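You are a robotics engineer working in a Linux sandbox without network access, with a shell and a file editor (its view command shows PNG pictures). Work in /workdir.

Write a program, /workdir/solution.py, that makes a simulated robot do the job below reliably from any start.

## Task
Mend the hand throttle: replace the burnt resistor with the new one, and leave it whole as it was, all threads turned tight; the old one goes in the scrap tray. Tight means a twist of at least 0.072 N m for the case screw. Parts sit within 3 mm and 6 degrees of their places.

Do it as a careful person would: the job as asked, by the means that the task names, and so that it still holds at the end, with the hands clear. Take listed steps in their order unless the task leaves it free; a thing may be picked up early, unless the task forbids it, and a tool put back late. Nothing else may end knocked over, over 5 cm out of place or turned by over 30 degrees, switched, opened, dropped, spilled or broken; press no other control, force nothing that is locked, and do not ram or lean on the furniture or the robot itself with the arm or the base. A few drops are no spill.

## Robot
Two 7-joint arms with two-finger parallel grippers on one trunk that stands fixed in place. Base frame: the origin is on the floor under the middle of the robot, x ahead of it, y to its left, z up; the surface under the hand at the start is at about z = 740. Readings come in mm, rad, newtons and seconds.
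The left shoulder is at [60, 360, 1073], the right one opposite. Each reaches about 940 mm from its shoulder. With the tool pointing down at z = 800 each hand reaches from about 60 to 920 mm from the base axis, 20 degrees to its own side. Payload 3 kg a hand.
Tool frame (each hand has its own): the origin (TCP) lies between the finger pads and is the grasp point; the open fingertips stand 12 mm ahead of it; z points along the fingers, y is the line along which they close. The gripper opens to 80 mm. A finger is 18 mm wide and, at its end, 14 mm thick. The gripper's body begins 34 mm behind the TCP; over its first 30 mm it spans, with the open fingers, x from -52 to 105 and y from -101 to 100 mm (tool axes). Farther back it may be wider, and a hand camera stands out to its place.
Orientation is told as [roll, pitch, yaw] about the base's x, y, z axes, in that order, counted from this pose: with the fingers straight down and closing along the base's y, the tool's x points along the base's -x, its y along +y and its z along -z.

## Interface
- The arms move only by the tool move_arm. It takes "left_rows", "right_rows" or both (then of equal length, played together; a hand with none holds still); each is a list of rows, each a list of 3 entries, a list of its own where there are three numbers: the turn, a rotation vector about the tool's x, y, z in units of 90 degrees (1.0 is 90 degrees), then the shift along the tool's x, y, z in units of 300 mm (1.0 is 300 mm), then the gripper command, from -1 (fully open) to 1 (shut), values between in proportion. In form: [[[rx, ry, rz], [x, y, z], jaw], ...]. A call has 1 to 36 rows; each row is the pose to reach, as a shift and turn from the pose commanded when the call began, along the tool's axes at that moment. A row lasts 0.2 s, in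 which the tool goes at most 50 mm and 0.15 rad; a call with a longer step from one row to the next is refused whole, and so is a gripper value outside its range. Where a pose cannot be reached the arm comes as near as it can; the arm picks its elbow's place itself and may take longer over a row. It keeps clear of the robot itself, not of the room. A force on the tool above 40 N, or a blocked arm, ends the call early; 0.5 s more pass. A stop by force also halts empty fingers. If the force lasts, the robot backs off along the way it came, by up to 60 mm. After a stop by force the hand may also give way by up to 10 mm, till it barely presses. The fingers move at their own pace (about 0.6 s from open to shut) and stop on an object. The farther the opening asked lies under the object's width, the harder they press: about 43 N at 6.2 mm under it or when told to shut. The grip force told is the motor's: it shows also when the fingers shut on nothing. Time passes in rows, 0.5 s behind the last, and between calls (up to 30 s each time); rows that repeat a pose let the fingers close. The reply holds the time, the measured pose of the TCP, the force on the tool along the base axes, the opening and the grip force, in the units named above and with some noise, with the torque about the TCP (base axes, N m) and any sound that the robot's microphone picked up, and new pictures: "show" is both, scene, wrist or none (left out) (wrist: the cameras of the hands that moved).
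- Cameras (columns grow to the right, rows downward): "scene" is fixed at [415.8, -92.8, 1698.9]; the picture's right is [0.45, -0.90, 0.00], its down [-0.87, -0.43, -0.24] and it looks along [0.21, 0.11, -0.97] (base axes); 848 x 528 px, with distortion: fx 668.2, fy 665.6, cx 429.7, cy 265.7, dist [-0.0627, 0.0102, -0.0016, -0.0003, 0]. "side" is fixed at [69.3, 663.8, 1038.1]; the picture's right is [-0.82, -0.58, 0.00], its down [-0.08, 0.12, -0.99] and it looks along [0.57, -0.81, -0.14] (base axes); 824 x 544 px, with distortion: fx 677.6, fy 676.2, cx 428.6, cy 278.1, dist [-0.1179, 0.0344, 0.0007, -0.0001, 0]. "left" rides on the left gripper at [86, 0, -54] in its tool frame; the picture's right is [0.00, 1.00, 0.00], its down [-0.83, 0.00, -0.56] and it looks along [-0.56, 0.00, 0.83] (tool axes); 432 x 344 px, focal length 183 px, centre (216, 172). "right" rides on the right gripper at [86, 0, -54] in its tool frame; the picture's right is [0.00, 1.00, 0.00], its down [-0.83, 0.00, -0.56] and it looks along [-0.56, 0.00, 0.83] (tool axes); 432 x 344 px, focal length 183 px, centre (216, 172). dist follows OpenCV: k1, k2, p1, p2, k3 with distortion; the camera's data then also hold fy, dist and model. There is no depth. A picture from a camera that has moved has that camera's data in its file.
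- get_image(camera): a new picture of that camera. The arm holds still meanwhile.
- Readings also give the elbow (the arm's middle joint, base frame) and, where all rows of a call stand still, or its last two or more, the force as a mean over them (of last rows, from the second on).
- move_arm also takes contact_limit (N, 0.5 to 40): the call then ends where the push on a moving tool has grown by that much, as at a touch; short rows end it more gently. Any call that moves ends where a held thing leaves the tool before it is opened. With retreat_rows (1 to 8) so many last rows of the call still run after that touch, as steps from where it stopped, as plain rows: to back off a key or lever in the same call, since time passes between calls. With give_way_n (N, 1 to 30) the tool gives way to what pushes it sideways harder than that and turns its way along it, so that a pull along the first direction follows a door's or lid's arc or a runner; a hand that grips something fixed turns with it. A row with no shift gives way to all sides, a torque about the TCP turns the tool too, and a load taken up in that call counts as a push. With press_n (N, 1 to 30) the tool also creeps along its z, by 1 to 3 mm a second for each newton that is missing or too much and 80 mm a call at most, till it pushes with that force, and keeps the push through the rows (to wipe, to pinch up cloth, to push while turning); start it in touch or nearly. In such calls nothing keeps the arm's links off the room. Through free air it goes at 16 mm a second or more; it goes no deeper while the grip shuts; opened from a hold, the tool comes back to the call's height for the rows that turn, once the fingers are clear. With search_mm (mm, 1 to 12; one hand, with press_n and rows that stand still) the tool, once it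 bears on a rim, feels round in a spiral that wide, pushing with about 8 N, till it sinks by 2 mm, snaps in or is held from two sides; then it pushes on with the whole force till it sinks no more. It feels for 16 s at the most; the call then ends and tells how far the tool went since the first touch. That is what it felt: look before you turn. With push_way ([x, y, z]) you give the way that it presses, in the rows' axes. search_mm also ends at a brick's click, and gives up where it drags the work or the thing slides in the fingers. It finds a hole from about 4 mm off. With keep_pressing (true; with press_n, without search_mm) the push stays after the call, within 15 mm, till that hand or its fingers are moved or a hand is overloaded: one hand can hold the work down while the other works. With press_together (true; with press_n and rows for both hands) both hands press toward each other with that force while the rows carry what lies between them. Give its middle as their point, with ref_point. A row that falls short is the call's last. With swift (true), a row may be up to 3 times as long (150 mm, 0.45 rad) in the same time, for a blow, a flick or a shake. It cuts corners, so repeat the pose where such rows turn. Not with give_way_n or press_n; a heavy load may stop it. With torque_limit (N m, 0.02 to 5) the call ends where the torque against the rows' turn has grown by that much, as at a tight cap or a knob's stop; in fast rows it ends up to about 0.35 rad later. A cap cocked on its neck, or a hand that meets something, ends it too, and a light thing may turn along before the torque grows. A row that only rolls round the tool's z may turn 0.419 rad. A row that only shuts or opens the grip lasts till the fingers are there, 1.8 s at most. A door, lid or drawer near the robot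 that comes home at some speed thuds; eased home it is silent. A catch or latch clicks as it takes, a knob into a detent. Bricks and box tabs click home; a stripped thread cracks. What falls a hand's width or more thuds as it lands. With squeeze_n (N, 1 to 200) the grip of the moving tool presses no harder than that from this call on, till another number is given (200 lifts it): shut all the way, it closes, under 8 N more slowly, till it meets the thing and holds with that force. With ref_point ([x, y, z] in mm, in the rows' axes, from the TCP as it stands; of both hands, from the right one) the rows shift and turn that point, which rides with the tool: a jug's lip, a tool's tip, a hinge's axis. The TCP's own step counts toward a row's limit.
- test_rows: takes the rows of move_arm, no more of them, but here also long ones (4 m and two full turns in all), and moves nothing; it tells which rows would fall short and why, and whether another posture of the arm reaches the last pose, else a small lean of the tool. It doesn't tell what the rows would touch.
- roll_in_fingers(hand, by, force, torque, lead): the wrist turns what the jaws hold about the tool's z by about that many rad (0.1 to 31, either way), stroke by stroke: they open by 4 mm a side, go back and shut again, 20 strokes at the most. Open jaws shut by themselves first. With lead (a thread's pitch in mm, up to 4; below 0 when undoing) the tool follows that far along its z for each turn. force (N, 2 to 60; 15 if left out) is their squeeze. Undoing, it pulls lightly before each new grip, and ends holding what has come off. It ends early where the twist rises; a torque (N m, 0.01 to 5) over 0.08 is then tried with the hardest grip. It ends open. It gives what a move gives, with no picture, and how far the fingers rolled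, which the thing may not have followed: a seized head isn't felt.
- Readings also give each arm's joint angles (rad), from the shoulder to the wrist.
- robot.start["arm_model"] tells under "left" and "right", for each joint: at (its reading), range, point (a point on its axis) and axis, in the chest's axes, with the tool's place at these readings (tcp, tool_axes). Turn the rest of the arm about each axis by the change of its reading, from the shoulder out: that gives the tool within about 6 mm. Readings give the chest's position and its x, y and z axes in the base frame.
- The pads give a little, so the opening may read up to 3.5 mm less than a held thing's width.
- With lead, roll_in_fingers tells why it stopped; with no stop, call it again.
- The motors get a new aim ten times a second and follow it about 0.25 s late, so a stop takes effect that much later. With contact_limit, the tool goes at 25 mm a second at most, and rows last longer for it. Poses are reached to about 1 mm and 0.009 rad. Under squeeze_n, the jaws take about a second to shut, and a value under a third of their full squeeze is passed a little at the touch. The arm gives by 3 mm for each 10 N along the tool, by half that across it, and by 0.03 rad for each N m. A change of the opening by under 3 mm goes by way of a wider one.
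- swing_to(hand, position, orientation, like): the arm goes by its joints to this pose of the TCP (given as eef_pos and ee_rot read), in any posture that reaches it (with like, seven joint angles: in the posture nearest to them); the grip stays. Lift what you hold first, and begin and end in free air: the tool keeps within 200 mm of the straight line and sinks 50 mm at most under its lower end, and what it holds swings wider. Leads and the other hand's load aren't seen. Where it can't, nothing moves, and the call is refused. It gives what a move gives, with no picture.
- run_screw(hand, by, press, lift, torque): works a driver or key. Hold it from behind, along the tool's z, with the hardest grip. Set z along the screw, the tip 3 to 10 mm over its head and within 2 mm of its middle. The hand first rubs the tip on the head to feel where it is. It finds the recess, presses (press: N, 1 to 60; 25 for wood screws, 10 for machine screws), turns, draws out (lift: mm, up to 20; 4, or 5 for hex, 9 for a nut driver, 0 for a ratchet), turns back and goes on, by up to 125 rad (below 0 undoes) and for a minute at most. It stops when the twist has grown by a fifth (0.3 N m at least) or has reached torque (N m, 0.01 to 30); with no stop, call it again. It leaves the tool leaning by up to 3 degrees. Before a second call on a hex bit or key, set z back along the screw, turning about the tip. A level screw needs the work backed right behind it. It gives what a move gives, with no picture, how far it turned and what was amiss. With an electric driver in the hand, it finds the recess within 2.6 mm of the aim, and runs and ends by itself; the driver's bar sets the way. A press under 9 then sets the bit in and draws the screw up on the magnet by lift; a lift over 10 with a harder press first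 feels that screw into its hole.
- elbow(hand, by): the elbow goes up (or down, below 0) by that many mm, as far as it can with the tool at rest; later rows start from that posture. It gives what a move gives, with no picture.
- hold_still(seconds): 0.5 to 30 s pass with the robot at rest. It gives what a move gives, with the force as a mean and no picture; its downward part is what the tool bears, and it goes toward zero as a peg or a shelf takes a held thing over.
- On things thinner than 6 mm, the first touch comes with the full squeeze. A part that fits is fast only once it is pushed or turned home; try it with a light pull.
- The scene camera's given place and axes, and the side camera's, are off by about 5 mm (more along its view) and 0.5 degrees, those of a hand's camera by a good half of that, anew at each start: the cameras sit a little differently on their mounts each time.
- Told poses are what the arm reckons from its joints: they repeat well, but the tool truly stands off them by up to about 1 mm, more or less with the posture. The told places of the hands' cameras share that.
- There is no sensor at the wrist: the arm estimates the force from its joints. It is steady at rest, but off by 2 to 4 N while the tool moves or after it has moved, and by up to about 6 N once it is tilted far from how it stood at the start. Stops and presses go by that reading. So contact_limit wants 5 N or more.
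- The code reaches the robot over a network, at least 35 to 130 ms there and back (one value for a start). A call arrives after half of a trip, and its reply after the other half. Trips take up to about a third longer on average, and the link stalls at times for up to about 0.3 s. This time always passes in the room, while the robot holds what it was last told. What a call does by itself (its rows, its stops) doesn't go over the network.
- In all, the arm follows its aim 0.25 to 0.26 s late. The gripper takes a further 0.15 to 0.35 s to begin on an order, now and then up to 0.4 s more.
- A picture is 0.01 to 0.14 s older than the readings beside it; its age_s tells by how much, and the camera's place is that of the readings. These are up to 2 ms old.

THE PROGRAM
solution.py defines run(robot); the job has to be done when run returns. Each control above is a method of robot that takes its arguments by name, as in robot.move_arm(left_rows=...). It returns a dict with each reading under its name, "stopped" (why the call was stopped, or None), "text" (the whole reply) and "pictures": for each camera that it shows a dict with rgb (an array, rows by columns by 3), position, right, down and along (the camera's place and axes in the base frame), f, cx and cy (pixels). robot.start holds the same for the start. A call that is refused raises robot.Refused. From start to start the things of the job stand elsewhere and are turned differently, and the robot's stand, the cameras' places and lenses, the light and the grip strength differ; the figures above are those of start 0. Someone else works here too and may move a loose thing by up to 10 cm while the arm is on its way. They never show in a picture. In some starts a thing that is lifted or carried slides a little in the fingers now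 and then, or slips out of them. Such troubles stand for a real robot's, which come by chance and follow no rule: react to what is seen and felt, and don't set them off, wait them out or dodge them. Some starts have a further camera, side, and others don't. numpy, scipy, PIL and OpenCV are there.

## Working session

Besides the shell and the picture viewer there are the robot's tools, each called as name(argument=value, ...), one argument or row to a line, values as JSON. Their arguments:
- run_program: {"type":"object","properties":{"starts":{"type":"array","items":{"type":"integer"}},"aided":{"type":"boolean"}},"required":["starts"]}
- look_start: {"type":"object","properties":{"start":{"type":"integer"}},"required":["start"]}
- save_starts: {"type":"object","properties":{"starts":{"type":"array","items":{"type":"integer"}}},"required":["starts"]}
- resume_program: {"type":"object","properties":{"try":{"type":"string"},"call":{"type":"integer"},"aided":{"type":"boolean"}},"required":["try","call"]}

Start 0 reads:
clock: 0.0
left_eef_pos: [517.7, 314.3, 984.9]
left_ee_rot: [0.0, 0.0, 0.0]
left_force: [0.0, 0.0, 0.0]
left_ft_torque: [0.0, 0.0, 0.0]
left_opening: 79.9
left_grip_force: 0.1
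left_joint angles: [0.026, -0.141, 0.075, 2.475, 0.014, 0.808, 0.089]
left_elbow: [97.1, 353.0, 1396.9]
right_eef_pos: [483.3, -175.2, 985.6]
right_ee_rot: [0.002, 0.0, 0.002]
right_force: [0.0, 0.0, 0.0]
right_ft_torque: [0.0, 0.0, 0.0]
right_opening: 79.9
right_grip_force: 0.1
right_joint angles: [0.302, -0.138, 0.11, 2.468, 0.023, 0.812, 0.393]
right_elbow: [92.9, -340.1, 1396.9]
chest position: [0.1, 0.0, 1073.1]
chest axes: [[1.0, 0.0, 0.0], [0.0, 1.0, 0.0], [0.0, 0.0, 1.0]]
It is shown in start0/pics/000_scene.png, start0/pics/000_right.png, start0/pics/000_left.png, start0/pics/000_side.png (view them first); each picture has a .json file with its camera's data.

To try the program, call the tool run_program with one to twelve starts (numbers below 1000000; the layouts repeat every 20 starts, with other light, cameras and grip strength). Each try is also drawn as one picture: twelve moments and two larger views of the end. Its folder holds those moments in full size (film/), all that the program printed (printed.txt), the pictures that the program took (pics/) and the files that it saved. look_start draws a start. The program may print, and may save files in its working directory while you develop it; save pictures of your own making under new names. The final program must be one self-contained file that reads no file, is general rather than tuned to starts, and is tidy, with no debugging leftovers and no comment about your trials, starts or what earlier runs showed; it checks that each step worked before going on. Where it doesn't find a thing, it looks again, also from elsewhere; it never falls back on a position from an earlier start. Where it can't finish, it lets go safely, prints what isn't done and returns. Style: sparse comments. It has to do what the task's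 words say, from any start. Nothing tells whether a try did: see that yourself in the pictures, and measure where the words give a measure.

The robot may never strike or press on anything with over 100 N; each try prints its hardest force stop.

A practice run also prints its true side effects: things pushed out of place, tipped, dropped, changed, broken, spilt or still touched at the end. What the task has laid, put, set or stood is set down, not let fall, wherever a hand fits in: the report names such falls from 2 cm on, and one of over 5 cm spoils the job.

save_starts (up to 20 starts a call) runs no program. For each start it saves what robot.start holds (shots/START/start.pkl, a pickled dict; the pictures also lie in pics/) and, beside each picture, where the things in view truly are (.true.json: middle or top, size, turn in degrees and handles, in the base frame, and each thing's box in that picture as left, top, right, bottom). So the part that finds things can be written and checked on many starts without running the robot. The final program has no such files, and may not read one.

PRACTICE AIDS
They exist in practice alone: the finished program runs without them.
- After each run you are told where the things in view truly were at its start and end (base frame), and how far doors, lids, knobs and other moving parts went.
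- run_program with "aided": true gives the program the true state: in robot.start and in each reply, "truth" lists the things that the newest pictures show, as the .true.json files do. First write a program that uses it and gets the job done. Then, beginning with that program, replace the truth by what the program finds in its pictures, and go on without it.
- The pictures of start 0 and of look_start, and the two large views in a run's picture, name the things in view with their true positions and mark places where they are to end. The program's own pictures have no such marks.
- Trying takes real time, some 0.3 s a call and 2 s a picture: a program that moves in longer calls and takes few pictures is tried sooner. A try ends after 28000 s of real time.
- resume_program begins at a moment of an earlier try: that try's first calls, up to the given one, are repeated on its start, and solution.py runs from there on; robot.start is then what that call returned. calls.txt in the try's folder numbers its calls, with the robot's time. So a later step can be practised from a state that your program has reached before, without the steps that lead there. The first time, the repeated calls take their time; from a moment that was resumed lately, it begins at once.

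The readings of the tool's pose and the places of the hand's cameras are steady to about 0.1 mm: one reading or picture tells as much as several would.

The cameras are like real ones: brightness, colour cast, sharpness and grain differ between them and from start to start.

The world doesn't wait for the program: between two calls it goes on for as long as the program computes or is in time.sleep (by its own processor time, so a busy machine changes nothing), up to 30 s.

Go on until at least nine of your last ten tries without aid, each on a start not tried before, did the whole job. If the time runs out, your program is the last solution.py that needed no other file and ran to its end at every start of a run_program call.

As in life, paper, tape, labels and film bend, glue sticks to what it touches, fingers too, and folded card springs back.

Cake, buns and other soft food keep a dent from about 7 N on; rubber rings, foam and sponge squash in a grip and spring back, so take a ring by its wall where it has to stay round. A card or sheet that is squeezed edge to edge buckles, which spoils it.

```bash
cd /workdir; ls -laR . | head -50; cat start0/pics/*.json; nproc; free -g; python3 -V; pip list 2>/dev/null
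```

```text
.:
total 16
drwxr-xr-x  4 agent agent 4096 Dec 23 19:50 .
drwxr-xr-x 22 root  root  4096 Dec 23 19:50 ..
drwxr-xr-x  2 agent agent 4096 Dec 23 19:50 pics
drwxr-xr-x  3 agent agent 4096 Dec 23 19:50 start0

./pics:
total 8
drwxr-xr-x 2 agent agent 4096 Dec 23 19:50 .
drwxr-xr-x 4 agent agent 4096 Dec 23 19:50 ..

./start0:
total 12
drwxr-xr-x 3 agent agent 4096 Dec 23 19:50 .
drwxr-xr-x 4 agent agent 4096 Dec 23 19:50 ..
drwxr-xr-x 2 agent agent 4096 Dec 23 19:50 pics

./start0/pics:
total 1636
drwxr-xr-x 2 agent agent   4096 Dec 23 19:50 .
drwxr-xr-x 3 agent agent   4096 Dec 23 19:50 ..
-rw-r--r-- 1 agent agent    192 Jan  1  1970 000_left.json
-rw-r--r-- 1 agent agent 200510 Jan  1  1970 000_left.png
-rw-r--r-- 1 agent agent    194 Jan  1  1970 000_right.json
-rw-r--r-- 1 agent agent 181171 Jan  1  1970 000_right.png
-rw-r--r-- 1 agent agent    275 Jan  1  1970 000_scene.json
-rw-r--r-- 1 agent agent 607967 Jan  1  1970 000_scene.png
-rw-r--r-- 1 agent agent    275 Jan  1  1970 000_side.json
-rw-r--r-- 1 agent agent 654167 Jan  1  1970 000_side.png
{"position": [432.0, 313.9, 1039.6], "right": [-0.0, 1.0, -0.0008], "down": [0.8269, 0.0005, 0.5622], "along": [0.5622, -0.0006, -0.8269], "f": 183.0, "cx": 216.0, "cy": 172.0, "age_s": 0.019}{"position": [397.0, -176.1, 1040.4], "right": [-0.0017, 1.0, 0.0011], "down": [0.8273, 0.0008, 0.5618], "along": [0.5618, 0.0019, -0.8273], "f": 183.0, "cx": 216.0, "cy": 172.0, "age_s": 0.033}{"position": [415.8, -92.8, 1698.9], "right": [0.4451, -0.8955, 0.0], "down": [-0.8698, -0.4323, -0.2379], "along": [0.213, 0.1059, -0.9713], "f": 668.2, "cx": 429.7, "cy": 265.7, "fy": 665.6, "dist": [-0.0627, 0.0102, -0.0016, -0.0003, 0], "model": "radial", "age_s": 0.045}{"position": [69.3, 663.8, 1038.1], "right": [-0.8158, -0.5783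, 0.0], "down": [-0.0828, 0.1168, -0.9897], "along": [0.5723, -0.8074, -0.1431], "f": 677.6, "cx": 428.6, "cy": 278.1, "fy": 676.2, "dist": [-0.1179, 0.0344, 0.0007, -0.0001, 0], "model": "radial", "age_s": 0.028}2
               total        used        free      shared  buff/cache   available
Mem:               3           0           3           0           0           3
Swap:              0           0           0
Python 3.13.15
```

View /workdir/start0/pics/000_scene.png

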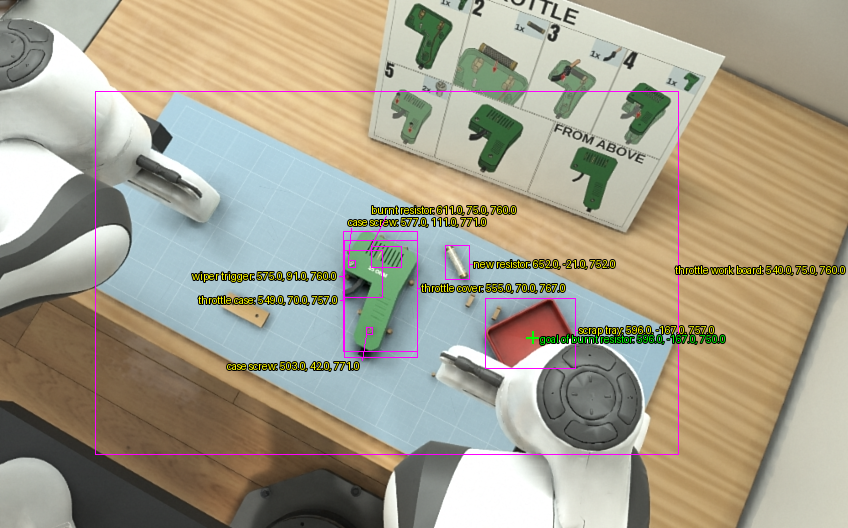

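View /workdir/start0/pics/000_right.png

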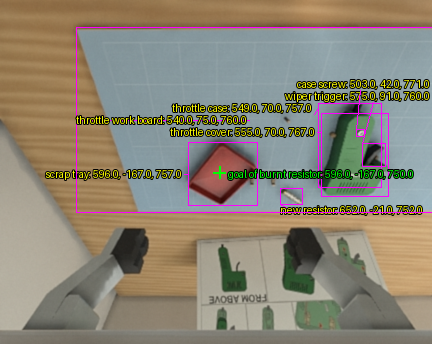

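View /workdir/start0/pics/000_left.png

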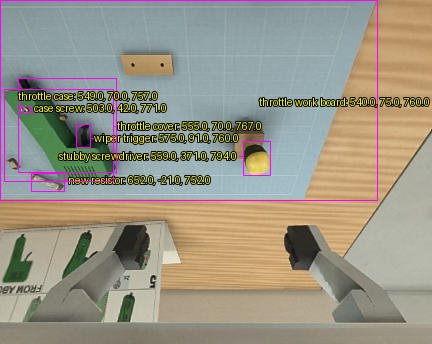

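View /workdir/start0/pics/000_side.png

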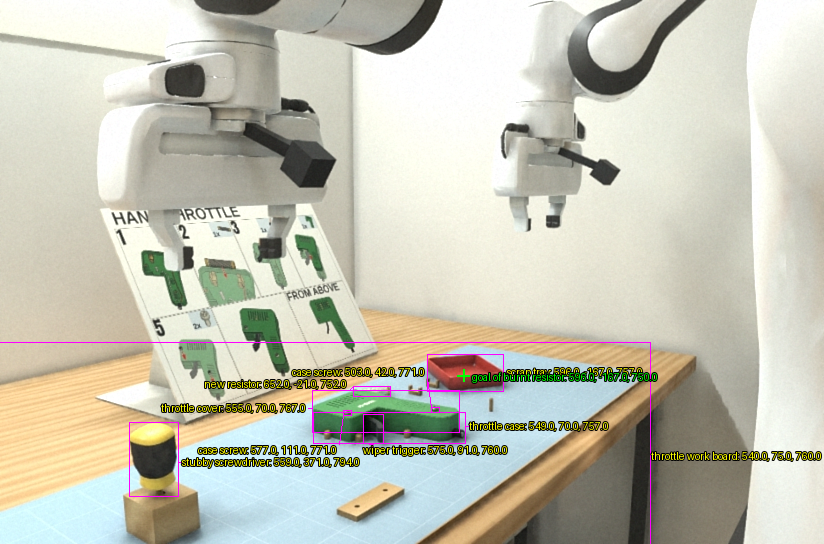

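save_starts(
  starts=[0,1,2,3,4,5,6,7,8,9,10,11,12,13,14,15,16,17,18,19],
)

```text
shots/0: start.pkl, pics/000_scene.true.json, pics/000_right.true.json, pics/000_left.true.json, pics/000_side.true.json
shots/1: start.pkl, pics/000_scene.true.json, pics/000_right.true.json, pics/000_left.true.json, pics/000_side.true.json
shots/2: start.pkl, pics/000_scene.true.json, pics/000_right.true.json, pics/000_left.true.json, pics/000_side.true.json
shots/3: start.pkl, pics/000_scene.true.json, pics/000_right.true.json, pics/000_left.true.json, pics/000_side.true.json
shots/4: start.pkl, pics/000_scene.true.json, pics/000_right.true.json, pics/000_left.true.json, pics/000_side.true.json
shots/5: start.pkl, pics/000_scene.true.json, pics/000_right.true.json, pics/000_left.true.json, pics/000_side.true.json
shots/6: start.pkl, pics/000_scene.true.json, pics/000_right.true.json, pics/000_left.true.json, pics/000_side.true.json
shots/7: start.pkl, pics/000_scene.true.json, pics/000_right.true.json, pics/000_left.true.json, pics/000_side.true.json
shots/8: start.pkl, pics/000_scene.true.json, pics/000_right.true.json, pics/000_left.true.json, pics/000_side.true.json
shots/9: start.pkl, pics/000_scene.true.json, pics/000_right.true.json, pics/000_left.true.json, pics/000_side.true.json
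shots/10: start.pkl, pics/000_scene.true.json, pics/000_right.true.json, pics/000_left.true.json, pics/000_side.true.json
shots/11: start.pkl, pics/000_scene.true.json, pics/000_right.true.json, pics/000_left.true.json, pics/000_side.true.json
shots/12: start.pkl, pics/000_scene.true.json, pics/000_right.true.json, pics/000_left.true.json, pics/000_side.true.json
shots/13: start.pkl, pics/000_scene.true.json, pics/000_right.true.json, pics/000_left.true.json, pics/000_side.true.json
shots/14: start.pkl, pics/000_scene.true.json, pics/000_right.true.json, pics/000_left.true.json, pics/000_side.true.json
shots/15: start.pkl, pics/000_scene.true.json, pics/000_right.true.json, pics/000_left.true.json, pics/000_side.true.json
shots/16: start.pkl, pics/000_scene.true.json, pics/000_right.true.json, pics/000_left.true.json, pics/000_side.true.json
shots/17: start.pkl, pics/000_scene.true.json, pics/000_right.true.json, pics/000_left.true.json, pics/000_side.true.json
shots/18: start.pkl, pics/000_scene.true.json, pics/000_right.true.json, pics/000_left.true.json, pics/000_side.true.json
shots/19: start.pkl, pics/000_scene.true.json, pics/000_right.true.json, pics/000_left.true.json, pics/000_side.true.json
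```

```bash
cd /workdir; ls shots/0/pics shots/1/pics; cat shots/0/pics/000_scene.true.json; echo; python3 -c "
import pickle
d=pickle.load(open('shots/0/start.pkl','rb'))
for k,v in d.items():
    if k=='pictures':
        for c,p in v.items(): print(c,{a:(b if a!='rgb' else b.shape) for a,b in p.items()})
    else: print(k,v)
"; python3 -c "import cv2,scipy,numpy;print(cv2.__version__,scipy.__version__,numpy.__version__)"; python3 -c "import matplotlib"; python3 -c "import mujoco"
```

```text
shots/0/pics:
000_left.json
000_left.png
000_left.true.json
000_right.json
000_right.png
000_right.true.json
000_scene.json
000_scene.png
000_scene.true.json
000_side.json
000_side.png
000_side.true.json

shots/1/pics:
000_left.json
000_left.png
000_left.true.json
000_right.json
000_right.png
000_right.true.json
000_scene.json
000_scene.png
000_scene.true.json
000_side.json
000_side.png
000_side.true.json
{"time_s": 0.0, "things": [{"name": "new resistor", "centre": [652.0, -21.0, 752.0], "size": [50.0, 13.0, 13.0], "yaw": -127.0, "tilt": 0, "foot_top_z": [746.0, 759.0], "box": [445, 245, 469, 279]}, {"name": "wiper trigger", "centre": [575.0, 91.0, 760.0], "size": [27.0, 83.0, 22.0], "yaw": -90.0, "tilt": 2, "foot_top_z": [748.0, 773.0], "box": [343, 250, 382, 297]}, {"name": "throttle cover", "centre": [555.0, 70.0, 767.0], "size": [101.0, 152.0, 16.0], "yaw": -90.0, "tilt": 0, "foot_top_z": [759.0, 775.0], "box": [343, 231, 417, 351]}, {"name": "case screw", "centre": [577.0, 111.0, 771.0], "size": [9.0, 9.0, 16.0], "yaw": -90.0, "tilt": 0, "foot_top_z": [763.0, 779.0], "box": [348, 260, 355, 267]}, {"name": "case screw", "centre": [503.0, 42.0, 771.0], "size": [9.0, 9.0, 16.0], "yaw": -90.0, "tilt": 0, "foot_top_z": [763.0, 779.0], "box": [366, 327, 372, 334]}, {"name": "burnt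 resistor", "centre": [611.0, 75.0, 760.0], "size": [50.0, 13.0, 13.0], "yaw": -90.0, "tilt": 0, "foot_top_z": [753.0, 766.0], "box": [371, 246, 401, 267]}, {"name": "scrap tray inside", "top": [596.0, -167.0, 750.0], "size": [100.0, 76.0], "yaw": -37.0}, {"name": "stubby screwdriver", "centre": [559.0, 371.0, 794.0], "size": [95.0, 36.0, 33.0], "yaw": 76.0, "tilt": 87, "foot_top_z": [745.0, 843.0], "handles": [[558.0, 369.0, 820.0]]}, {"name": "scrap tray", "centre": [596.0, -167.0, 757.0], "size": [110.0, 85.0, 22.0], "yaw": -37.0, "tilt": 0, "foot_top_z": [746.0, 768.0], "box": [485, 298, 575, 368]}, {"name": "throttle work board", "centre": [540.0, 75.0, 760.0], "size": [860.0, 330.0, 40.0], "yaw": -90.0, "tilt": 0, "foot_top_z": [740.0, 780.0], "box": [95, 91, 678, 454]}, {"name": "throttle case", "centre": [549.0, 70.0, 757.0], "size": [101.0, 164.0, 23.0], "yaw": -90.0, "tilt": 0, "foot_top_z": [746.0, 769.0], "box": [344, 240, 417, 357]}]}
stopped None
text clock: 0.0
left_eef_pos: [517.7, 314.3, 984.9]
left_ee_rot: [0.0, 0.0, 0.0]
left_force: [0.0, 0.0, 0.0]
left_ft_torque: [0.0, 0.0, 0.0]
left_opening: 79.9
left_grip_force: 0.1
left_joint angles: [0.026, -0.141, 0.075, 2.475, 0.014, 0.808, 0.089]
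left_elbow: [97.1, 353.0, 1396.9]
right_eef_pos: [483.3, -175.2, 985.6]
right_ee_rot: [0.002, 0.0, 0.002]
right_force: [0.0, 0.0, 0.0]
right_ft_torque: [0.0, 0.0, 0.0]
right_opening: 79.9
right_grip_force: 0.1
right_joint angles: [0.302, -0.138, 0.11, 2.468, 0.023, 0.812, 0.393]
right_elbow: [92.9, -340.1, 1396.9]
chest position: [0.1, 0.0, 1073.1]
chest axes: [[1.0, 0.0, 0.0], [0.0, 1.0, 0.0], [0.0, 0.0, 1.0]]
clock 0.0
left_eef_pos [517.7, 314.3, 984.9]
left_ee_rot [0.0, 0.0, 0.0]
left_force [0.0, 0.0, 0.0]
left_ft_torque [0.0, 0.0, 0.0]
left_opening 79.9
left_grip_force 0.1
left_joint angles [0.026, -0.141, 0.075, 2.475, 0.014, 0.808, 0.089]
left_elbow [97.1, 353.0, 1396.9]
right_eef_pos [483.3, -175.2, 985.6]
right_ee_rot [0.002, 0.0, 0.002]
right_force [0.0, 0.0, 0.0]
right_ft_torque [0.0, 0.0, 0.0]
right_opening 79.9
right_grip_force 0.1
right_joint angles [0.302, -0.138, 0.11, 2.468, 0.023, 0.812, 0.393]
right_elbow [92.9, -340.1, 1396.9]
chest position [0.1, 0.0, 1073.1]
chest axes [[1.0, 0.0, 0.0], [0.0, 1.0, 0.0], [0.0, 0.0, 1.0]]
scene {'position': array([ 415.8,  -92.8, 1698.9]), 'right': array([ 0.4451, -0.8955,  0.    ]), 'down': array([-0.8698, -0.4323, -0.2379]), 'along': array([ 0.213 ,  0.1059, -0.9713]), 'f': 668.2, 'cx': 429.7, 'cy': 265.7, 'fy': 665.6, 'dist': array([-0.0627,  0.0102, -0.0016, -0.0003,  0.    ]), 'model': 'radial', 'age_s': 0.045, 'rgb': (528, 848, 3)}
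right {'position': array([ 397. , -176.1, 1040.4]), 'right': array([-0.0017,  1.    ,  0.0011]), 'down': array([8.273e-01, 8.000e-04, 5.618e-01]), 'along': array([ 0.5618,  0.0019, -0.8273]), 'f': 183.0, 'cx': 216.0, 'cy': 172.0, 'age_s': 0.033, 'rgb': (344, 432, 3)}
left {'position': array([ 432. ,  313.9, 1039.6]), 'right': array([-0.e+00,  1.e+00, -8.e-04]), 'down': array([8.269e-01, 5.000e-04, 5.622e-01]), 'along': array([ 5.622e-01, -6.000e-04, -8.269e-01]), 'f': 183.0, 'cx': 216.0, 'cy': 172.0, 'age_s': 0.019, 'rgb': (344, 432, 3)}
side {'position': array([  69.3,  663.8, 1038.1]), 'right': array([-0.8158, -0.5783,  0.    ]), 'down': array([-0.0828,  0.1168, -0.9897]), 'along': array([ 0.5723, -0.8074, -0.1431]), 'f': 677.6, 'cx': 428.6, 'cy': 278.1, 'fy': 676.2, 'dist': array([-1.179e-01,  3.440e-02,  7.000e-04, -1.000e-04,  0.000e+00]), 'model': 'radial', 'age_s': 0.028, 'rgb': (544, 824, 3)}
arm_model {'left': {'at': [0.02548, -0.1412, 0.07418, 2.47418, 0.01431, 0.80809, 0.08936], 'range': [[-2.86234, 2.86234], [-1.72788, 1.72788], [-2.86234, 2.86234], [0.10472, 3.03687], [-2.86234, 2.86234], [-0.57596, 3.12414], [-3.64774, 2.07694]], 'point': [[60.0, 360.0, 0.0], [60.0, 360.0, 0.0], [15.5, 361.1, 312.9], [96.8, 352.9, 324.4], [430.0, 322.0, 118.8], [430.0, 322.0, 118.8], [517.7, 314.2, 11.8]], 'axis': [[0.0, 0.0, -1.0], [0.0254, 0.9997, 0.0], [0.1407, -0.0036, -0.99], [0.0987, 0.9951, 0.0104], [-0.7202, 0.0642, 0.6908], [0.0889, 0.996, 0.0001], [-0.0001, -0.0001, 1.0]], 'slides': [False, False, False, False, False, False, False], 'tcp': [517.7, 314.2, -88.2], 'tool_axes': [[-1.0, -0.0002, -0.0001], [-0.0002, 1.0, 0.0001], [0.0001, 0.0001, -1.0]]}, 'right': {'at': [0.30159, -0.13806, 0.10908, 2.4672, 0.02356, 0.81158, 0.39183], 'range': [[-2.86234, 2.86234], [-1.72788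, 1.72788], [-2.86234, 2.86234], [0.10472, 3.03687], [-2.86234, 2.86234], [-0.57596, 3.12414], [-3.64774, 2.07694]], 'point': [[60.0, -360.0, 0.0], [60.0, -360.0, 0.0], [18.5, -372.9, 313.0], [93.4, -340.2, 324.3], [402.2, -209.4, 119.8], [402.2, -209.4, 119.8], [483.4, -175.5, 12.8]], 'axis': [[0.0, 0.0, 1.0], [-0.2971, 0.9548, 0.0], [-0.1314, -0.0409, 0.9905], [-0.3983, 0.9171, -0.015], [0.6694, 0.2795, -0.6883], [-0.3835, 0.9235, 0.0021], [-0.0007, 0.002, -1.0]], 'slides': [False, False, False, False, False, False, False], 'tcp': [483.3, -175.3, -87.2], 'tool_axes': [[-1.0, -0.0017, 0.0007], [-0.0017, 1.0, 0.002], [-0.0007, 0.002, -1.0]]}}
4.12.0 1.16.1 2.3.5Traceback (most recent call last):
  File "<string>", line 1, in <module>
    import matplotlib
ModuleNotFoundError: No module named 'matplotlib'
```

```bash
cd /workdir; cat > mont.py <<'E'
import pickle, numpy as np, cv2, json
ims=[]
for s in range(20):
    d=pickle.load(open(f'shots/{s}/start.pkl','rb'))
    im=d['pictures']['scene']['rgb'][:,:,::-1].copy()
    cv2.putText(im,str(s),(10,40),0,1.3,(0,0,255),3)
    ims.append(im)
    T={}
    for c in d['pictures']:
        for t in json.load(open(f'shots/{s}/pics/000_{c}.true.json'))['things']:
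            T[(t['name'],tuple(t.get('centre',t.get('top'))))]=t
    print('==',s,list(d['pictures']),d['left_eef_pos'],d['right_eef_pos'],d['pictures']['scene']['position'],d['chest position'])
    for k,t in sorted(T.items()):
        print('   ',k[0],k[1],t['size'],t['yaw'],t.get('tilt'),t.get('foot_top_z'))
for i in range(0,20,4):
    m=np.vstack([np.hstack([cv2.resize(x,(848,528)) for x in ims[i+j:i+j+2]]) for j in (0,2)])
    cv2.imwrite(f'm{i//4}.png',m)
E
python3 mont.py
```

```text
== 0 ['scene', 'right', 'left', 'side'] [517.7, 314.3, 984.9] [483.3, -175.2, 985.6] [ 415.8  -92.8 1698.9] [0.1, 0.0, 1073.1]
    burnt resistor (611.0, 75.0, 760.0) [50.0, 13.0, 13.0] -90.0 0 [753.0, 766.0]
    case screw (503.0, 42.0, 771.0) [9.0, 9.0, 16.0] -90.0 0 [763.0, 779.0]
    case screw (577.0, 111.0, 771.0) [9.0, 9.0, 16.0] -90.0 0 [763.0, 779.0]
    new resistor (652.0, -21.0, 752.0) [50.0, 13.0, 13.0] -127.0 0 [746.0, 759.0]
    scrap tray (596.0, -167.0, 757.0) [110.0, 85.0, 22.0] -37.0 0 [746.0, 768.0]
    scrap tray inside (596.0, -167.0, 750.0) [100.0, 76.0] -37.0 None None
    stubby screwdriver (559.0, 371.0, 794.0) [95.0, 36.0, 33.0] 76.0 87 [745.0, 843.0]
    throttle case (549.0, 70.0, 757.0) [101.0, 164.0, 23.0] -90.0 0 [746.0, 769.0]
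    throttle cover (555.0, 70.0, 767.0) [101.0, 152.0, 16.0] -90.0 0 [759.0, 775.0]
    throttle work board (540.0, 75.0, 760.0) [860.0, 330.0, 40.0] -90.0 0 [740.0, 780.0]
    wiper trigger (575.0, 91.0, 760.0) [27.0, 83.0, 22.0] -90.0 2 [748.0, 773.0]
== 1 ['scene', 'right', 'left', 'side'] [622.5, 211.0, 1073.1] [574.4, -329.0, 1063.2] [ 308.8  558.1 1329.4] [0.1, 0.1, 1073.1]
    case screw (553.0, -8.0, 771.0) [9.0, 9.0, 16.0] -90.0 0 [763.0, 779.0]
    case screw (627.0, 61.0, 771.0) [9.0, 9.0, 16.0] -90.0 0 [763.0, 779.0]
    new resistor (546.0, -77.0, 752.0) [50.0, 13.0, 13.0] -39.0 0 [746.0, 759.0]
    scrap tray (608.0, -213.0, 757.0) [110.0, 85.0, 22.0] -20.0 0 [746.0, 768.0]
    scrap tray inside (608.0, -213.0, 750.0) [100.0, 76.0] -20.0 None None
    stubby screwdriver (608.0, 321.0, 794.0) [95.0, 36.0, 33.0] 76.0 87 [745.0, 843.0]
    throttle case (599.0, 21.0, 757.0) [101.0, 164.0, 23.0] -90.0 0 [746.0, 769.0]
    throttle cover (605.0, 21.0, 767.0) [101.0, 152.0, 16.0] -90.0 0 [759.0, 775.0]
    throttle leaflet (906.0, 39.0, 873.0) [420.0, 193.0, 265.0] -78.0 0 [740.0, 1005.0]
    throttle work board (590.0, 25.0, 760.0) [860.0, 330.0, 40.0] -90.0 0 [740.0, 780.0]
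    wiper trigger (625.0, 41.0, 760.0) [27.0, 83.0, 22.0] -90.0 2 [748.0, 773.0]
== 2 ['scene', 'right', 'left', 'side'] [600.8, 238.1, 1050.2] [662.8, -185.4, 1030.3] [ 302.3   14.7 1681.4] [0.0, 0.1, 1073.1]
    burnt resistor (611.0, 75.0, 760.0) [50.0, 13.0, 13.0] -90.0 0 [753.0, 766.0]
    case screw (503.0, 42.0, 771.0) [9.0, 9.0, 16.0] -90.0 0 [763.0, 779.0]
    case screw (577.0, 111.0, 771.0) [9.0, 9.0, 16.0] -90.0 0 [763.0, 779.0]
    new resistor (577.0, -56.0, 752.0) [50.0, 13.0, 13.0] -80.0 0 [746.0, 759.0]
    scrap tray (530.0, -210.0, 757.0) [110.0, 85.0, 22.0] -90.0 0 [746.0, 768.0]
    scrap tray inside (530.0, -210.0, 750.0) [100.0, 76.0] -90.0 None None
    stubby screwdriver (558.0, 371.0, 794.0) [95.0, 36.0, 33.0] 76.0 87 [745.0, 843.0]
    throttle case (549.0, 71.0, 757.0) [101.0, 164.0, 23.0] -90.0 0 [746.0, 769.0]
    throttle cover (555.0, 71.0, 767.0) [101.0, 152.0, 16.0] -90.0 0 [759.0, 775.0]
    throttle leaflet (844.0, 11.0, 873.0) [420.0, 193.0, 265.0] -85.0 0 [740.0, 1005.0]
    throttle work board (540.0, 75.0, 760.0) [860.0, 330.0, 40.0] -90.0 0 [740.0, 780.0]
    wiper trigger (575.0, 91.0, 760.0) [27.0, 83.0, 22.0] -90.0 2 [748.0, 773.0]
== 3 ['scene', 'right', 'left', 'side'] [509.3, 146.3, 1007.1] [580.3, -281.8, 1038.5] [ 448.6   78.8 1680.8] [-0.0, -0.0, 1073.1]
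    burnt resistor (761.0, 25.0, 760.0) [50.0, 13.0, 13.0] -90.0 0 [753.0, 766.0]
    case screw (653.0, -8.0, 771.0) [9.0, 9.0, 16.0] -90.0 0 [763.0, 779.0]
    case screw (727.0, 61.0, 771.0) [9.0, 9.0, 16.0] -90.0 0 [763.0, 779.0]
    new resistor (616.0, -103.0, 752.0) [50.0, 13.0, 13.0] -60.0 0 [746.0, 759.0]
    scrap tray (754.0, -211.0, 757.0) [110.0, 85.0, 22.0] 166.0 0 [746.0, 768.0]
    scrap tray inside (754.0, -211.0, 750.0) [100.0, 76.0] 166.0 None None
    stubby screwdriver (708.0, 321.0, 794.0) [95.0, 36.0, 33.0] 76.0 87 [745.0, 843.0]
    throttle case (699.0, 21.0, 757.0) [101.0, 164.0, 23.0] -90.0 0 [746.0, 769.0]
    throttle cover (705.0, 21.0, 767.0) [101.0, 152.0, 16.0] -90.0 0 [759.0, 775.0]
    throttle work board (690.0, 25.0, 760.0) [860.0, 330.0, 40.0] -90.0 0 [740.0, 780.0]
    wiper trigger (725.0, 41.0, 760.0) [27.0, 83.0, 22.0] -90.0 2 [748.0, 773.0]
== 4 ['scene', 'right', 'left', 'side'] [565.8, 258.0, 998.4] [570.2, -238.4, 984.1] [ 504.   790.4 1097.2] [-0.0, 0.1, 1072.8]
    case screw (603.0, 42.0, 771.0) [9.0, 9.0, 16.0] -90.0 0 [763.0, 779.0]
    case screw (677.0, 111.0, 771.0) [9.0, 9.0, 16.0] -90.0 0 [763.0, 779.0]
    new resistor (617.0, 191.0, 752.0) [50.0, 13.0, 13.0] -88.0 0 [746.0, 759.0]
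    scrap tray (630.0, -210.0, 757.0) [110.0, 85.0, 22.0] -90.0 0 [746.0, 768.0]
    scrap tray inside (630.0, -210.0, 750.0) [100.0, 76.0] -90.0 None None
    stubby screwdriver (659.0, 371.0, 794.0) [95.0, 36.0, 33.0] 76.0 87 [745.0, 843.0]
    throttle case (649.0, 70.0, 757.0) [101.0, 164.0, 23.0] -90.0 0 [746.0, 769.0]
    throttle cover (655.0, 70.0, 767.0) [101.0, 152.0, 16.0] -90.0 0 [759.0, 775.0]
    throttle work board (640.0, 75.0, 760.0) [860.0, 330.0, 40.0] -90.0 0 [740.0, 780.0]
    wiper trigger (675.0, 91.0, 760.0) [27.0, 83.0, 22.0] -90.0 2 [748.0, 773.0]
== 5 ['scene', 'right', 'left', 'side'] [514.3, 156.1, 1026.4] [499.7, -289.4, 994.4] [ 289.7  -14.8 1691.2] [-0.0, 0.1, 1073.1]
    burnt resistor (711.0, 25.0, 760.0) [50.0, 13.0, 13.0] -90.0 0 [753.0, 766.0]
    case screw (603.0, -8.0, 771.0) [9.0, 9.0, 16.0] -90.0 0 [763.0, 779.0]
    case screw (677.0, 61.0, 771.0) [9.0, 9.0, 16.0] -90.0 0 [763.0, 779.0]
    new resistor (612.0, -161.0, 752.0) [50.0, 13.0, 13.0] 33.0 0 [746.0, 759.0]
    scrap tray (630.0, -260.0, 757.0) [110.0, 85.0, 22.0] -90.0 0 [746.0, 768.0]
    scrap tray inside (630.0, -260.0, 750.0) [100.0, 76.0] -90.0 None None
    stubby screwdriver (658.0, 321.0, 794.0) [95.0, 36.0, 33.0] 76.0 87 [745.0, 843.0]
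    throttle case (649.0, 21.0, 757.0) [101.0, 164.0, 23.0] -90.0 0 [746.0, 769.0]
    throttle cover (655.0, 21.0, 767.0) [101.0, 152.0, 16.0] -90.0 0 [759.0, 775.0]
    throttle work board (640.0, 25.0, 760.0) [860.0, 330.0, 40.0] -90.0 0 [740.0, 780.0]
    wiper trigger (675.0, 41.0, 760.0) [27.0, 83.0, 22.0] -90.0 2 [748.0, 773.0]
== 6 ['scene', 'right', 'left', 'side'] [503.8, 107.7, 1033.4] [546.4, -303.2, 1039.8] [ 477.9 -202.4 1664.4] [0.1, 0.0, 1073.1]
    burnt resistor (811.0, -25.0, 760.0) [50.0, 13.0, 13.0] -90.0 0 [753.0, 766.0]
    case screw (703.0, -58.0, 771.0) [9.0, 9.0, 16.0] -90.0 0 [763.0, 779.0]
    case screw (777.0, 11.0, 771.0) [9.0, 9.0, 16.0] -90.0 0 [763.0, 779.0]
    new resistor (851.0, -204.0, 752.0) [50.0, 13.0, 13.0] -21.0 0 [746.0, 759.0]
    scrap tray (730.0, -310.0, 757.0) [110.0, 85.0, 22.0] -90.0 0 [746.0, 768.0]
    scrap tray inside (730.0, -310.0, 750.0) [100.0, 76.0] -90.0 None None
    stubby screwdriver (759.0, 271.0, 794.0) [95.0, 36.0, 33.0] 76.0 87 [745.0, 843.0]
    throttle case (749.0, -30.0, 757.0) [101.0, 164.0, 23.0] -90.0 0 [746.0, 769.0]
    throttle cover (755.0, -30.0, 767.0) [101.0, 152.0, 16.0] -90.0 0 [759.0, 775.0]
    throttle work board (740.0, -25.0, 760.0) [860.0, 330.0, 40.0] -90.0 0 [740.0, 780.0]
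    wiper trigger (775.0, -9.0, 760.0) [27.0, 83.0, 22.0] -90.0 2 [748.0, 773.0]
== 7 ['scene', 'right', 'left', 'side'] [549.2, 309.4, 1022.7] [483.7, -184.2, 1061.2] [ 510.   127.9 1712. ] [-0.0, 0.0, 1072.9]
    burnt resistor (711.0, 75.0, 760.0) [50.0, 13.0, 13.0] -90.0 0 [753.0, 766.0]
    case screw (603.0, 42.0, 771.0) [9.0, 9.0, 16.0] -90.0 0 [763.0, 779.0]
    case screw (677.0, 111.0, 771.0) [9.0, 9.0, 16.0] -90.0 0 [763.0, 779.0]
    new resistor (569.0, -50.0, 752.0) [50.0, 13.0, 13.0] -99.0 0 [746.0, 759.0]
    scrap tray (630.0, -210.0, 757.0) [110.0, 85.0, 22.0] -90.0 0 [746.0, 768.0]
    scrap tray inside (630.0, -210.0, 750.0) [100.0, 76.0] -90.0 None None
    stubby screwdriver (659.0, 371.0, 794.0) [95.0, 36.0, 33.0] 76.0 87 [745.0, 843.0]
    throttle case (649.0, 70.0, 757.0) [101.0, 164.0, 23.0] -90.0 0 [746.0, 769.0]
    throttle cover (655.0, 70.0, 767.0) [101.0, 152.0, 16.0] -90.0 0 [759.0, 775.0]
    throttle work board (640.0, 75.0, 760.0) [860.0, 330.0, 40.0] -90.0 0 [740.0, 780.0]
    wiper trigger (675.0, 91.0, 760.0) [27.0, 83.0, 22.0] -90.0 2 [748.0, 773.0]
== 8 ['scene', 'right', 'left', 'side'] [500.8, 207.3, 1001.8] [602.2, -201.2, 1043.8] [ 520.5  174.7 1646.3] [0.0, -0.0, 1073.0]
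    burnt resistor (761.0, 75.0, 760.0) [50.0, 13.0, 13.0] -90.0 0 [753.0, 766.0]
    case screw (653.0, 42.0, 771.0) [9.0, 9.0, 16.0] -90.0 0 [763.0, 779.0]
    case screw (727.0, 111.0, 771.0) [9.0, 9.0, 16.0] -90.0 0 [763.0, 779.0]
    new resistor (794.0, -151.0, 752.0) [50.0, 13.0, 13.0] 173.0 0 [746.0, 759.0]
    scrap tray (680.0, -210.0, 757.0) [110.0, 85.0, 22.0] -90.0 0 [746.0, 768.0]
    scrap tray inside (680.0, -210.0, 750.0) [100.0, 76.0] -90.0 None None
    stubby screwdriver (709.0, 371.0, 794.0) [95.0, 36.0, 33.0] 76.0 87 [745.0, 843.0]
    throttle case (699.0, 70.0, 757.0) [101.0, 164.0, 23.0] -90.0 0 [746.0, 769.0]
    throttle cover (705.0, 70.0, 767.0) [101.0, 152.0, 16.0] -90.0 0 [759.0, 775.0]
    throttle work board (690.0, 75.0, 760.0) [860.0, 330.0, 40.0] -90.0 0 [740.0, 780.0]
    wiper trigger (725.0, 91.0, 760.0) [27.0, 83.0, 22.0] -90.0 2 [748.0, 773.0]
== 9 ['scene', 'right', 'left', 'side'] [630.3, 262.0, 986.5] [601.6, -261.6, 1002.1] [ 445.6  201.6 1659.8] [0.0, 0.1, 1073.0]
    burnt resistor (711.0, 25.0, 760.0) [50.0, 13.0, 13.0] -90.0 0 [753.0, 766.0]
    case screw (603.0, -8.0, 771.0) [9.0, 9.0, 16.0] -90.0 0 [763.0, 779.0]
    case screw (677.0, 61.0, 771.0) [9.0, 9.0, 16.0] -90.0 0 [763.0, 779.0]
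    new resistor (694.0, -186.0, 752.0) [50.0, 13.0, 13.0] 93.0 0 [746.0, 759.0]
    scrap tray (630.0, -260.0, 757.0) [110.0, 85.0, 22.0] -90.0 0 [746.0, 768.0]
    scrap tray inside (630.0, -260.0, 750.0) [100.0, 76.0] -90.0 None None
    stubby screwdriver (658.0, 321.0, 794.0) [95.0, 36.0, 33.0] 76.0 87 [745.0, 843.0]
    throttle case (649.0, 21.0, 757.0) [101.0, 164.0, 23.0] -90.0 0 [746.0, 769.0]
    throttle cover (655.0, 21.0, 767.0) [101.0, 152.0, 16.0] -90.0 0 [759.0, 775.0]
    throttle leaflet (958.0, 2.0, 873.0) [420.0, 193.0, 265.0] -94.0 0 [740.0, 1005.0]
    throttle work board (640.0, 25.0, 760.0) [860.0, 330.0, 40.0] -90.0 0 [740.0, 780.0]
    wiper trigger (675.0, 41.0, 760.0) [27.0, 83.0, 22.0] -90.0 2 [748.0, 773.0]
== 10 ['scene', 'right', 'left', 'side'] [448.7, 308.3, 1075.6] [655.5, -242.8, 1048.3] [ 122.4  772.9 1040.3] [-0.1, -0.1, 1072.9]
    case screw (403.0, 42.0, 771.0) [9.0, 9.0, 16.0] -90.0 0 [763.0, 779.0]
    case screw (477.0, 111.0, 771.0) [9.0, 9.0, 16.0] -90.0 0 [763.0, 779.0]
    new resistor (402.0, 166.0, 752.0) [50.0, 13.0, 13.0] 73.0 0 [746.0, 759.0]
    scrap tray (427.0, -118.0, 757.0) [110.0, 85.0, 22.0] 179.0 0 [746.0, 768.0]
    scrap tray inside (427.0, -118.0, 750.0) [100.0, 76.0] 179.0 None None
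    stubby screwdriver (458.0, 371.0, 794.0) [95.0, 36.0, 33.0] 76.0 87 [745.0, 843.0]
    throttle case (449.0, 71.0, 757.0) [101.0, 164.0, 23.0] -90.0 0 [746.0, 769.0]
    throttle cover (455.0, 71.0, 767.0) [101.0, 152.0, 16.0] -90.0 0 [759.0, 775.0]
    throttle leaflet (794.0, -26.0, 873.0) [420.0, 193.0, 265.0] -103.0 0 [740.0, 1005.0]
    throttle work board (440.0, 75.0, 760.0) [860.0, 330.0, 40.0] -90.0 0 [740.0, 780.0]
    wiper trigger (475.0, 91.0, 760.0) [27.0, 83.0, 22.0] -90.0 2 [748.0, 773.0]
== 11 ['scene', 'right', 'left', 'side'] [589.6, 346.3, 1075.0] [618.7, -235.0, 1001.3] [ 336.8  -71.8 1696.4] [0.1, 0.0, 1073.1]
    burnt resistor (711.0, 75.0, 760.0) [50.0, 13.0, 13.0] -90.0 0 [753.0, 766.0]
    case screw (603.0, 42.0, 771.0) [9.0, 9.0, 16.0] -90.0 0 [763.0, 779.0]
    case screw (677.0, 111.0, 771.0) [9.0, 9.0, 16.0] -90.0 0 [763.0, 779.0]
    new resistor (589.0, 160.0, 752.0) [50.0, 13.0, 13.0] -109.0 0 [746.0, 759.0]
    scrap tray (643.0, -87.0, 757.0) [110.0, 85.0, 22.0] -82.0 0 [746.0, 768.0]
    scrap tray inside (643.0, -87.0, 750.0) [100.0, 76.0] -82.0 None None
    stubby screwdriver (658.0, 371.0, 794.0) [95.0, 36.0, 33.0] 76.0 87 [745.0, 843.0]
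    throttle case (649.0, 71.0, 757.0) [101.0, 164.0, 23.0] -90.0 0 [746.0, 769.0]
    throttle cover (655.0, 71.0, 767.0) [101.0, 152.0, 16.0] -90.0 0 [759.0, 775.0]
    throttle leaflet (951.0, -10.0, 873.0) [420.0, 193.0, 265.0] -80.0 0 [740.0, 1005.0]
    throttle work board (640.0, 75.0, 760.0) [860.0, 330.0, 40.0] -90.0 0 [740.0, 780.0]
    wiper trigger (675.0, 91.0, 760.0) [27.0, 83.0, 22.0] -90.0 2 [748.0, 773.0]
== 12 ['scene', 'right', 'left', 'side'] [473.3, 298.6, 1055.5] [638.4, -169.8, 1045.0] [ 365.8   98.4 1717.4] [-0.2, -0.1, 1073.0]
    burnt resistor (661.0, 75.0, 760.0) [50.0, 13.0, 13.0] -90.0 0 [753.0, 766.0]
    case screw (553.0, 42.0, 771.0) [9.0, 9.0, 16.0] -90.0 0 [763.0, 779.0]
    case screw (627.0, 111.0, 771.0) [9.0, 9.0, 16.0] -90.0 0 [763.0, 779.0]
    new resistor (628.0, 198.0, 752.0) [50.0, 13.0, 13.0] 151.0 0 [746.0, 759.0]
    scrap tray (580.0, -210.0, 757.0) [110.0, 85.0, 22.0] -90.0 0 [746.0, 768.0]
    scrap tray inside (580.0, -210.0, 750.0) [100.0, 76.0] -90.0 None None
    stubby screwdriver (609.0, 371.0, 794.0) [95.0, 36.0, 33.0] 76.0 87 [745.0, 843.0]
    throttle case (599.0, 70.0, 757.0) [101.0, 164.0, 23.0] -90.0 0 [746.0, 769.0]
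    throttle cover (605.0, 70.0, 767.0) [101.0, 152.0, 16.0] -90.0 0 [759.0, 775.0]
    throttle leaflet (875.0, 129.0, 873.0) [420.0, 193.0, 265.0] -90.0 0 [740.0, 1005.0]
    throttle work board (590.0, 75.0, 760.0) [860.0, 330.0, 40.0] -90.0 0 [740.0, 780.0]
    wiper trigger (625.0, 91.0, 760.0) [27.0, 83.0, 22.0] -90.0 2 [748.0, 773.0]
== 13 ['scene', 'right', 'left', 'side'] [538.8, 244.0, 1091.8] [615.7, -305.4, 1037.5] [ 561.9  -90.6 1694.5] [0.1, 0.2, 1073.0]
    burnt resistor (661.0, 25.0, 760.0) [50.0, 13.0, 13.0] -90.0 0 [753.0, 766.0]
    case screw (553.0, -8.0, 771.0) [9.0, 9.0, 16.0] -90.0 0 [763.0, 779.0]
    case screw (627.0, 61.0, 771.0) [9.0, 9.0, 16.0] -90.0 0 [763.0, 779.0]
    new resistor (706.0, -107.0, 752.0) [50.0, 13.0, 13.0] 137.0 0 [746.0, 759.0]
    scrap tray (669.0, -220.0, 757.0) [110.0, 85.0, 22.0] -86.0 0 [746.0, 768.0]
    scrap tray inside (669.0, -220.0, 750.0) [100.0, 76.0] -86.0 None None
    stubby screwdriver (608.0, 321.0, 794.0) [95.0, 36.0, 33.0] 76.0 87 [745.0, 843.0]
    throttle case (599.0, 21.0, 757.0) [101.0, 164.0, 23.0] -90.0 0 [746.0, 769.0]
    throttle cover (605.0, 21.0, 767.0) [101.0, 152.0, 16.0] -90.0 0 [759.0, 775.0]
    throttle work board (590.0, 25.0, 760.0) [860.0, 330.0, 40.0] -90.0 0 [740.0, 780.0]
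    wiper trigger (625.0, 41.0, 760.0) [27.0, 83.0, 22.0] -90.0 2 [748.0, 773.0]
== 14 ['scene', 'right', 'left', 'side'] [570.1, 217.3, 1022.2] [600.3, -316.6, 1043.0] [ 346.9   21.  1677.4] [0.1, -0.0, 1073.0]
    burnt resistor (761.0, 25.0, 760.0) [50.0, 13.0, 13.0] -90.0 0 [753.0, 766.0]
    case screw (653.0, -8.0, 771.0) [9.0, 9.0, 16.0] -90.0 0 [763.0, 779.0]
    case screw (727.0, 61.0, 771.0) [9.0, 9.0, 16.0] -90.0 0 [763.0, 779.0]
    new resistor (627.0, -134.0, 752.0) [50.0, 13.0, 13.0] -18.0 0 [746.0, 759.0]
    scrap tray (680.0, -260.0, 757.0) [110.0, 85.0, 22.0] -90.0 0 [746.0, 768.0]
    scrap tray inside (680.0, -260.0, 750.0) [100.0, 76.0] -90.0 None None
    stubby screwdriver (708.0, 321.0, 794.0) [95.0, 36.0, 33.0] 76.0 87 [745.0, 843.0]
    throttle case (699.0, 21.0, 757.0) [101.0, 164.0, 23.0] -90.0 0 [746.0, 769.0]
    throttle cover (705.0, 21.0, 767.0) [101.0, 152.0, 16.0] -90.0 0 [759.0, 775.0]
    throttle work board (690.0, 25.0, 760.0) [860.0, 330.0, 40.0] -90.0 0 [740.0, 780.0]
    wiper trigger (725.0, 41.0, 760.0) [27.0, 83.0, 22.0] -90.0 2 [748.0, 773.0]
== 15 ['scene', 'right', 'left', 'side'] [514.6, 206.7, 1035.6] [657.5, -206.0, 1070.6] [ 557.3   46.9 1730.2] [-0.0, -0.1, 1073.1]
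    burnt resistor (711.0, 75.0, 760.0) [50.0, 13.0, 13.0] -90.0 0 [753.0, 766.0]
    case screw (603.0, 42.0, 771.0) [9.0, 9.0, 16.0] -90.0 0 [763.0, 779.0]
    case screw (677.0, 111.0, 771.0) [9.0, 9.0, 16.0] -90.0 0 [763.0, 779.0]
    new resistor (779.0, 102.0, 752.0) [50.0, 13.0, 13.0] 34.0 0 [746.0, 759.0]
    scrap tray (630.0, -210.0, 757.0) [110.0, 85.0, 22.0] -90.0 0 [746.0, 768.0]
    scrap tray inside (630.0, -210.0, 750.0) [100.0, 76.0] -90.0 None None
    stubby screwdriver (658.0, 371.0, 794.0) [95.0, 36.0, 33.0] 76.0 87 [745.0, 843.0]
    throttle case (649.0, 71.0, 757.0) [101.0, 164.0, 23.0] -90.0 0 [746.0, 769.0]
    throttle cover (655.0, 71.0, 767.0) [101.0, 152.0, 16.0] -90.0 0 [759.0, 775.0]
    throttle leaflet (973.0, -47.0, 873.0) [420.0, 193.0, 265.0] -77.0 0 [740.0, 1005.0]
    throttle work board (640.0, 75.0, 760.0) [860.0, 330.0, 40.0] -90.0 0 [740.0, 780.0]
    wiper trigger (675.0, 91.0, 760.0) [27.0, 83.0, 22.0] -90.0 2 [748.0, 773.0]
== 16 ['scene', 'right', 'left', 'side'] [602.6, 340.3, 1037.3] [567.9, -165.9, 1053.6] [ 510.7  192.6 1705.9] [0.1, 0.0, 1072.8]
    burnt resistor (761.0, 75.0, 760.0) [50.0, 13.0, 13.0] -90.0 0 [753.0, 766.0]
    case screw (653.0, 42.0, 771.0) [9.0, 9.0, 16.0] -90.0 0 [763.0, 779.0]
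    case screw (727.0, 111.0, 771.0) [9.0, 9.0, 16.0] -90.0 0 [763.0, 779.0]
    new resistor (653.0, -33.0, 752.0) [50.0, 13.0, 13.0] -162.0 0 [746.0, 759.0]
    scrap tray (680.0, -210.0, 757.0) [110.0, 85.0, 22.0] -90.0 0 [746.0, 768.0]
    scrap tray inside (680.0, -210.0, 750.0) [100.0, 76.0] -90.0 None None
    stubby screwdriver (708.0, 371.0, 794.0) [95.0, 36.0, 33.0] 76.0 87 [745.0, 843.0]
    throttle case (699.0, 71.0, 757.0) [101.0, 164.0, 23.0] -90.0 0 [746.0, 769.0]
    throttle cover (705.0, 71.0, 767.0) [101.0, 152.0, 16.0] -90.0 0 [759.0, 775.0]
    throttle work board (690.0, 75.0, 760.0) [860.0, 330.0, 40.0] -90.0 0 [740.0, 780.0]
    wiper trigger (725.0, 91.0, 760.0) [27.0, 83.0, 22.0] -90.0 2 [748.0, 773.0]
== 17 ['scene', 'right', 'left', 'side'] [582.2, 318.0, 1073.2] [619.5, -263.3, 1015.6] [ 440.   229.5 1677.9] [0.1, 0.1, 1073.0]
    burnt resistor (811.0, 75.0, 760.0) [50.0, 13.0, 13.0] -90.0 0 [753.0, 766.0]
    case screw (703.0, 42.0, 771.0) [9.0, 9.0, 16.0] -90.0 0 [763.0, 779.0]
    case screw (777.0, 111.0, 771.0) [9.0, 9.0, 16.0] -90.0 0 [763.0, 779.0]
    new resistor (653.0, -14.0, 752.0) [50.0, 13.0, 13.0] -163.0 0 [746.0, 759.0]
    scrap tray (730.0, -210.0, 757.0) [110.0, 85.0, 22.0] -90.0 0 [746.0, 768.0]
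    scrap tray inside (730.0, -210.0, 750.0) [100.0, 76.0] -90.0 None None
    stubby screwdriver (759.0, 371.0, 794.0) [95.0, 36.0, 33.0] 76.0 87 [745.0, 843.0]
    throttle case (749.0, 70.0, 757.0) [101.0, 164.0, 23.0] -90.0 0 [746.0, 769.0]
    throttle cover (755.0, 70.0, 767.0) [101.0, 152.0, 16.0] -90.0 0 [759.0, 775.0]
    throttle work board (740.0, 75.0, 760.0) [860.0, 330.0, 40.0] -90.0 0 [740.0, 780.0]
    wiper trigger (775.0, 91.0, 760.0) [27.0, 83.0, 22.0] -90.0 2 [748.0, 773.0]
== 18 ['scene', 'right', 'left', 'side'] [524.0, 162.8, 1059.8] [482.6, -196.4, 1057.9] [ 599.1  503.6 1571.9] [0.1, -0.1, 1073.0]
    case screw (703.0, -8.0, 771.0) [9.0, 9.0, 16.0] -90.0 0 [763.0, 779.0]
    case screw (777.0, 61.0, 771.0) [9.0, 9.0, 16.0] -90.0 0 [763.0, 779.0]
    new resistor (614.0, -37.0, 752.0) [50.0, 13.0, 13.0] -14.0 0 [746.0, 759.0]
    scrap tray (730.0, -260.0, 757.0) [110.0, 85.0, 22.0] -90.0 0 [746.0, 768.0]
    scrap tray inside (730.0, -260.0, 750.0) [100.0, 76.0] -90.0 None None
    stubby screwdriver (759.0, 321.0, 794.0) [95.0, 36.0, 33.0] 76.0 87 [745.0, 843.0]
    throttle case (749.0, 20.0, 757.0) [101.0, 164.0, 23.0] -90.0 0 [746.0, 769.0]
    throttle cover (755.0, 20.0, 767.0) [101.0, 152.0, 16.0] -90.0 0 [759.0, 775.0]
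    throttle work board (740.0, 25.0, 760.0) [860.0, 330.0, 40.0] -90.0 0 [740.0, 780.0]
    wiper trigger (775.0, 41.0, 760.0) [27.0, 83.0, 22.0] -90.0 2 [748.0, 773.0]
== 19 ['scene', 'right', 'left', 'side'] [575.4, 204.1, 1000.8] [441.8, -296.7, 1059.5] [ 595.9  463.2 1562.4] [-0.2, -0.1, 1073.1]
    case screw (653.0, -58.0, 771.0) [9.0, 9.0, 16.0] -90.0 0 [763.0, 779.0]
    case screw (727.0, 11.0, 771.0) [9.0, 9.0, 16.0] -90.0 0 [763.0, 779.0]
    new resistor (664.0, -123.0, 752.0) [50.0, 13.0, 13.0] 102.0 0 [746.0, 759.0]
    scrap tray (708.0, -248.0, 757.0) [110.0, 85.0, 22.0] 54.0 0 [746.0, 768.0]
    scrap tray inside (708.0, -248.0, 750.0) [100.0, 76.0] 54.0 None None
    stubby screwdriver (708.0, 271.0, 794.0) [95.0, 36.0, 33.0] 76.0 87 [745.0, 843.0]
    throttle case (699.0, -29.0, 757.0) [101.0, 164.0, 23.0] -90.0 0 [746.0, 769.0]
    throttle cover (705.0, -29.0, 767.0) [101.0, 152.0, 16.0] -90.0 0 [759.0, 775.0]
    throttle work board (690.0, -25.0, 760.0) [860.0, 330.0, 40.0] -90.0 0 [740.0, 780.0]
    wiper trigger (725.0, -9.0, 760.0) [27.0, 83.0, 22.0] -90.0 2 [748.0, 773.0]
```

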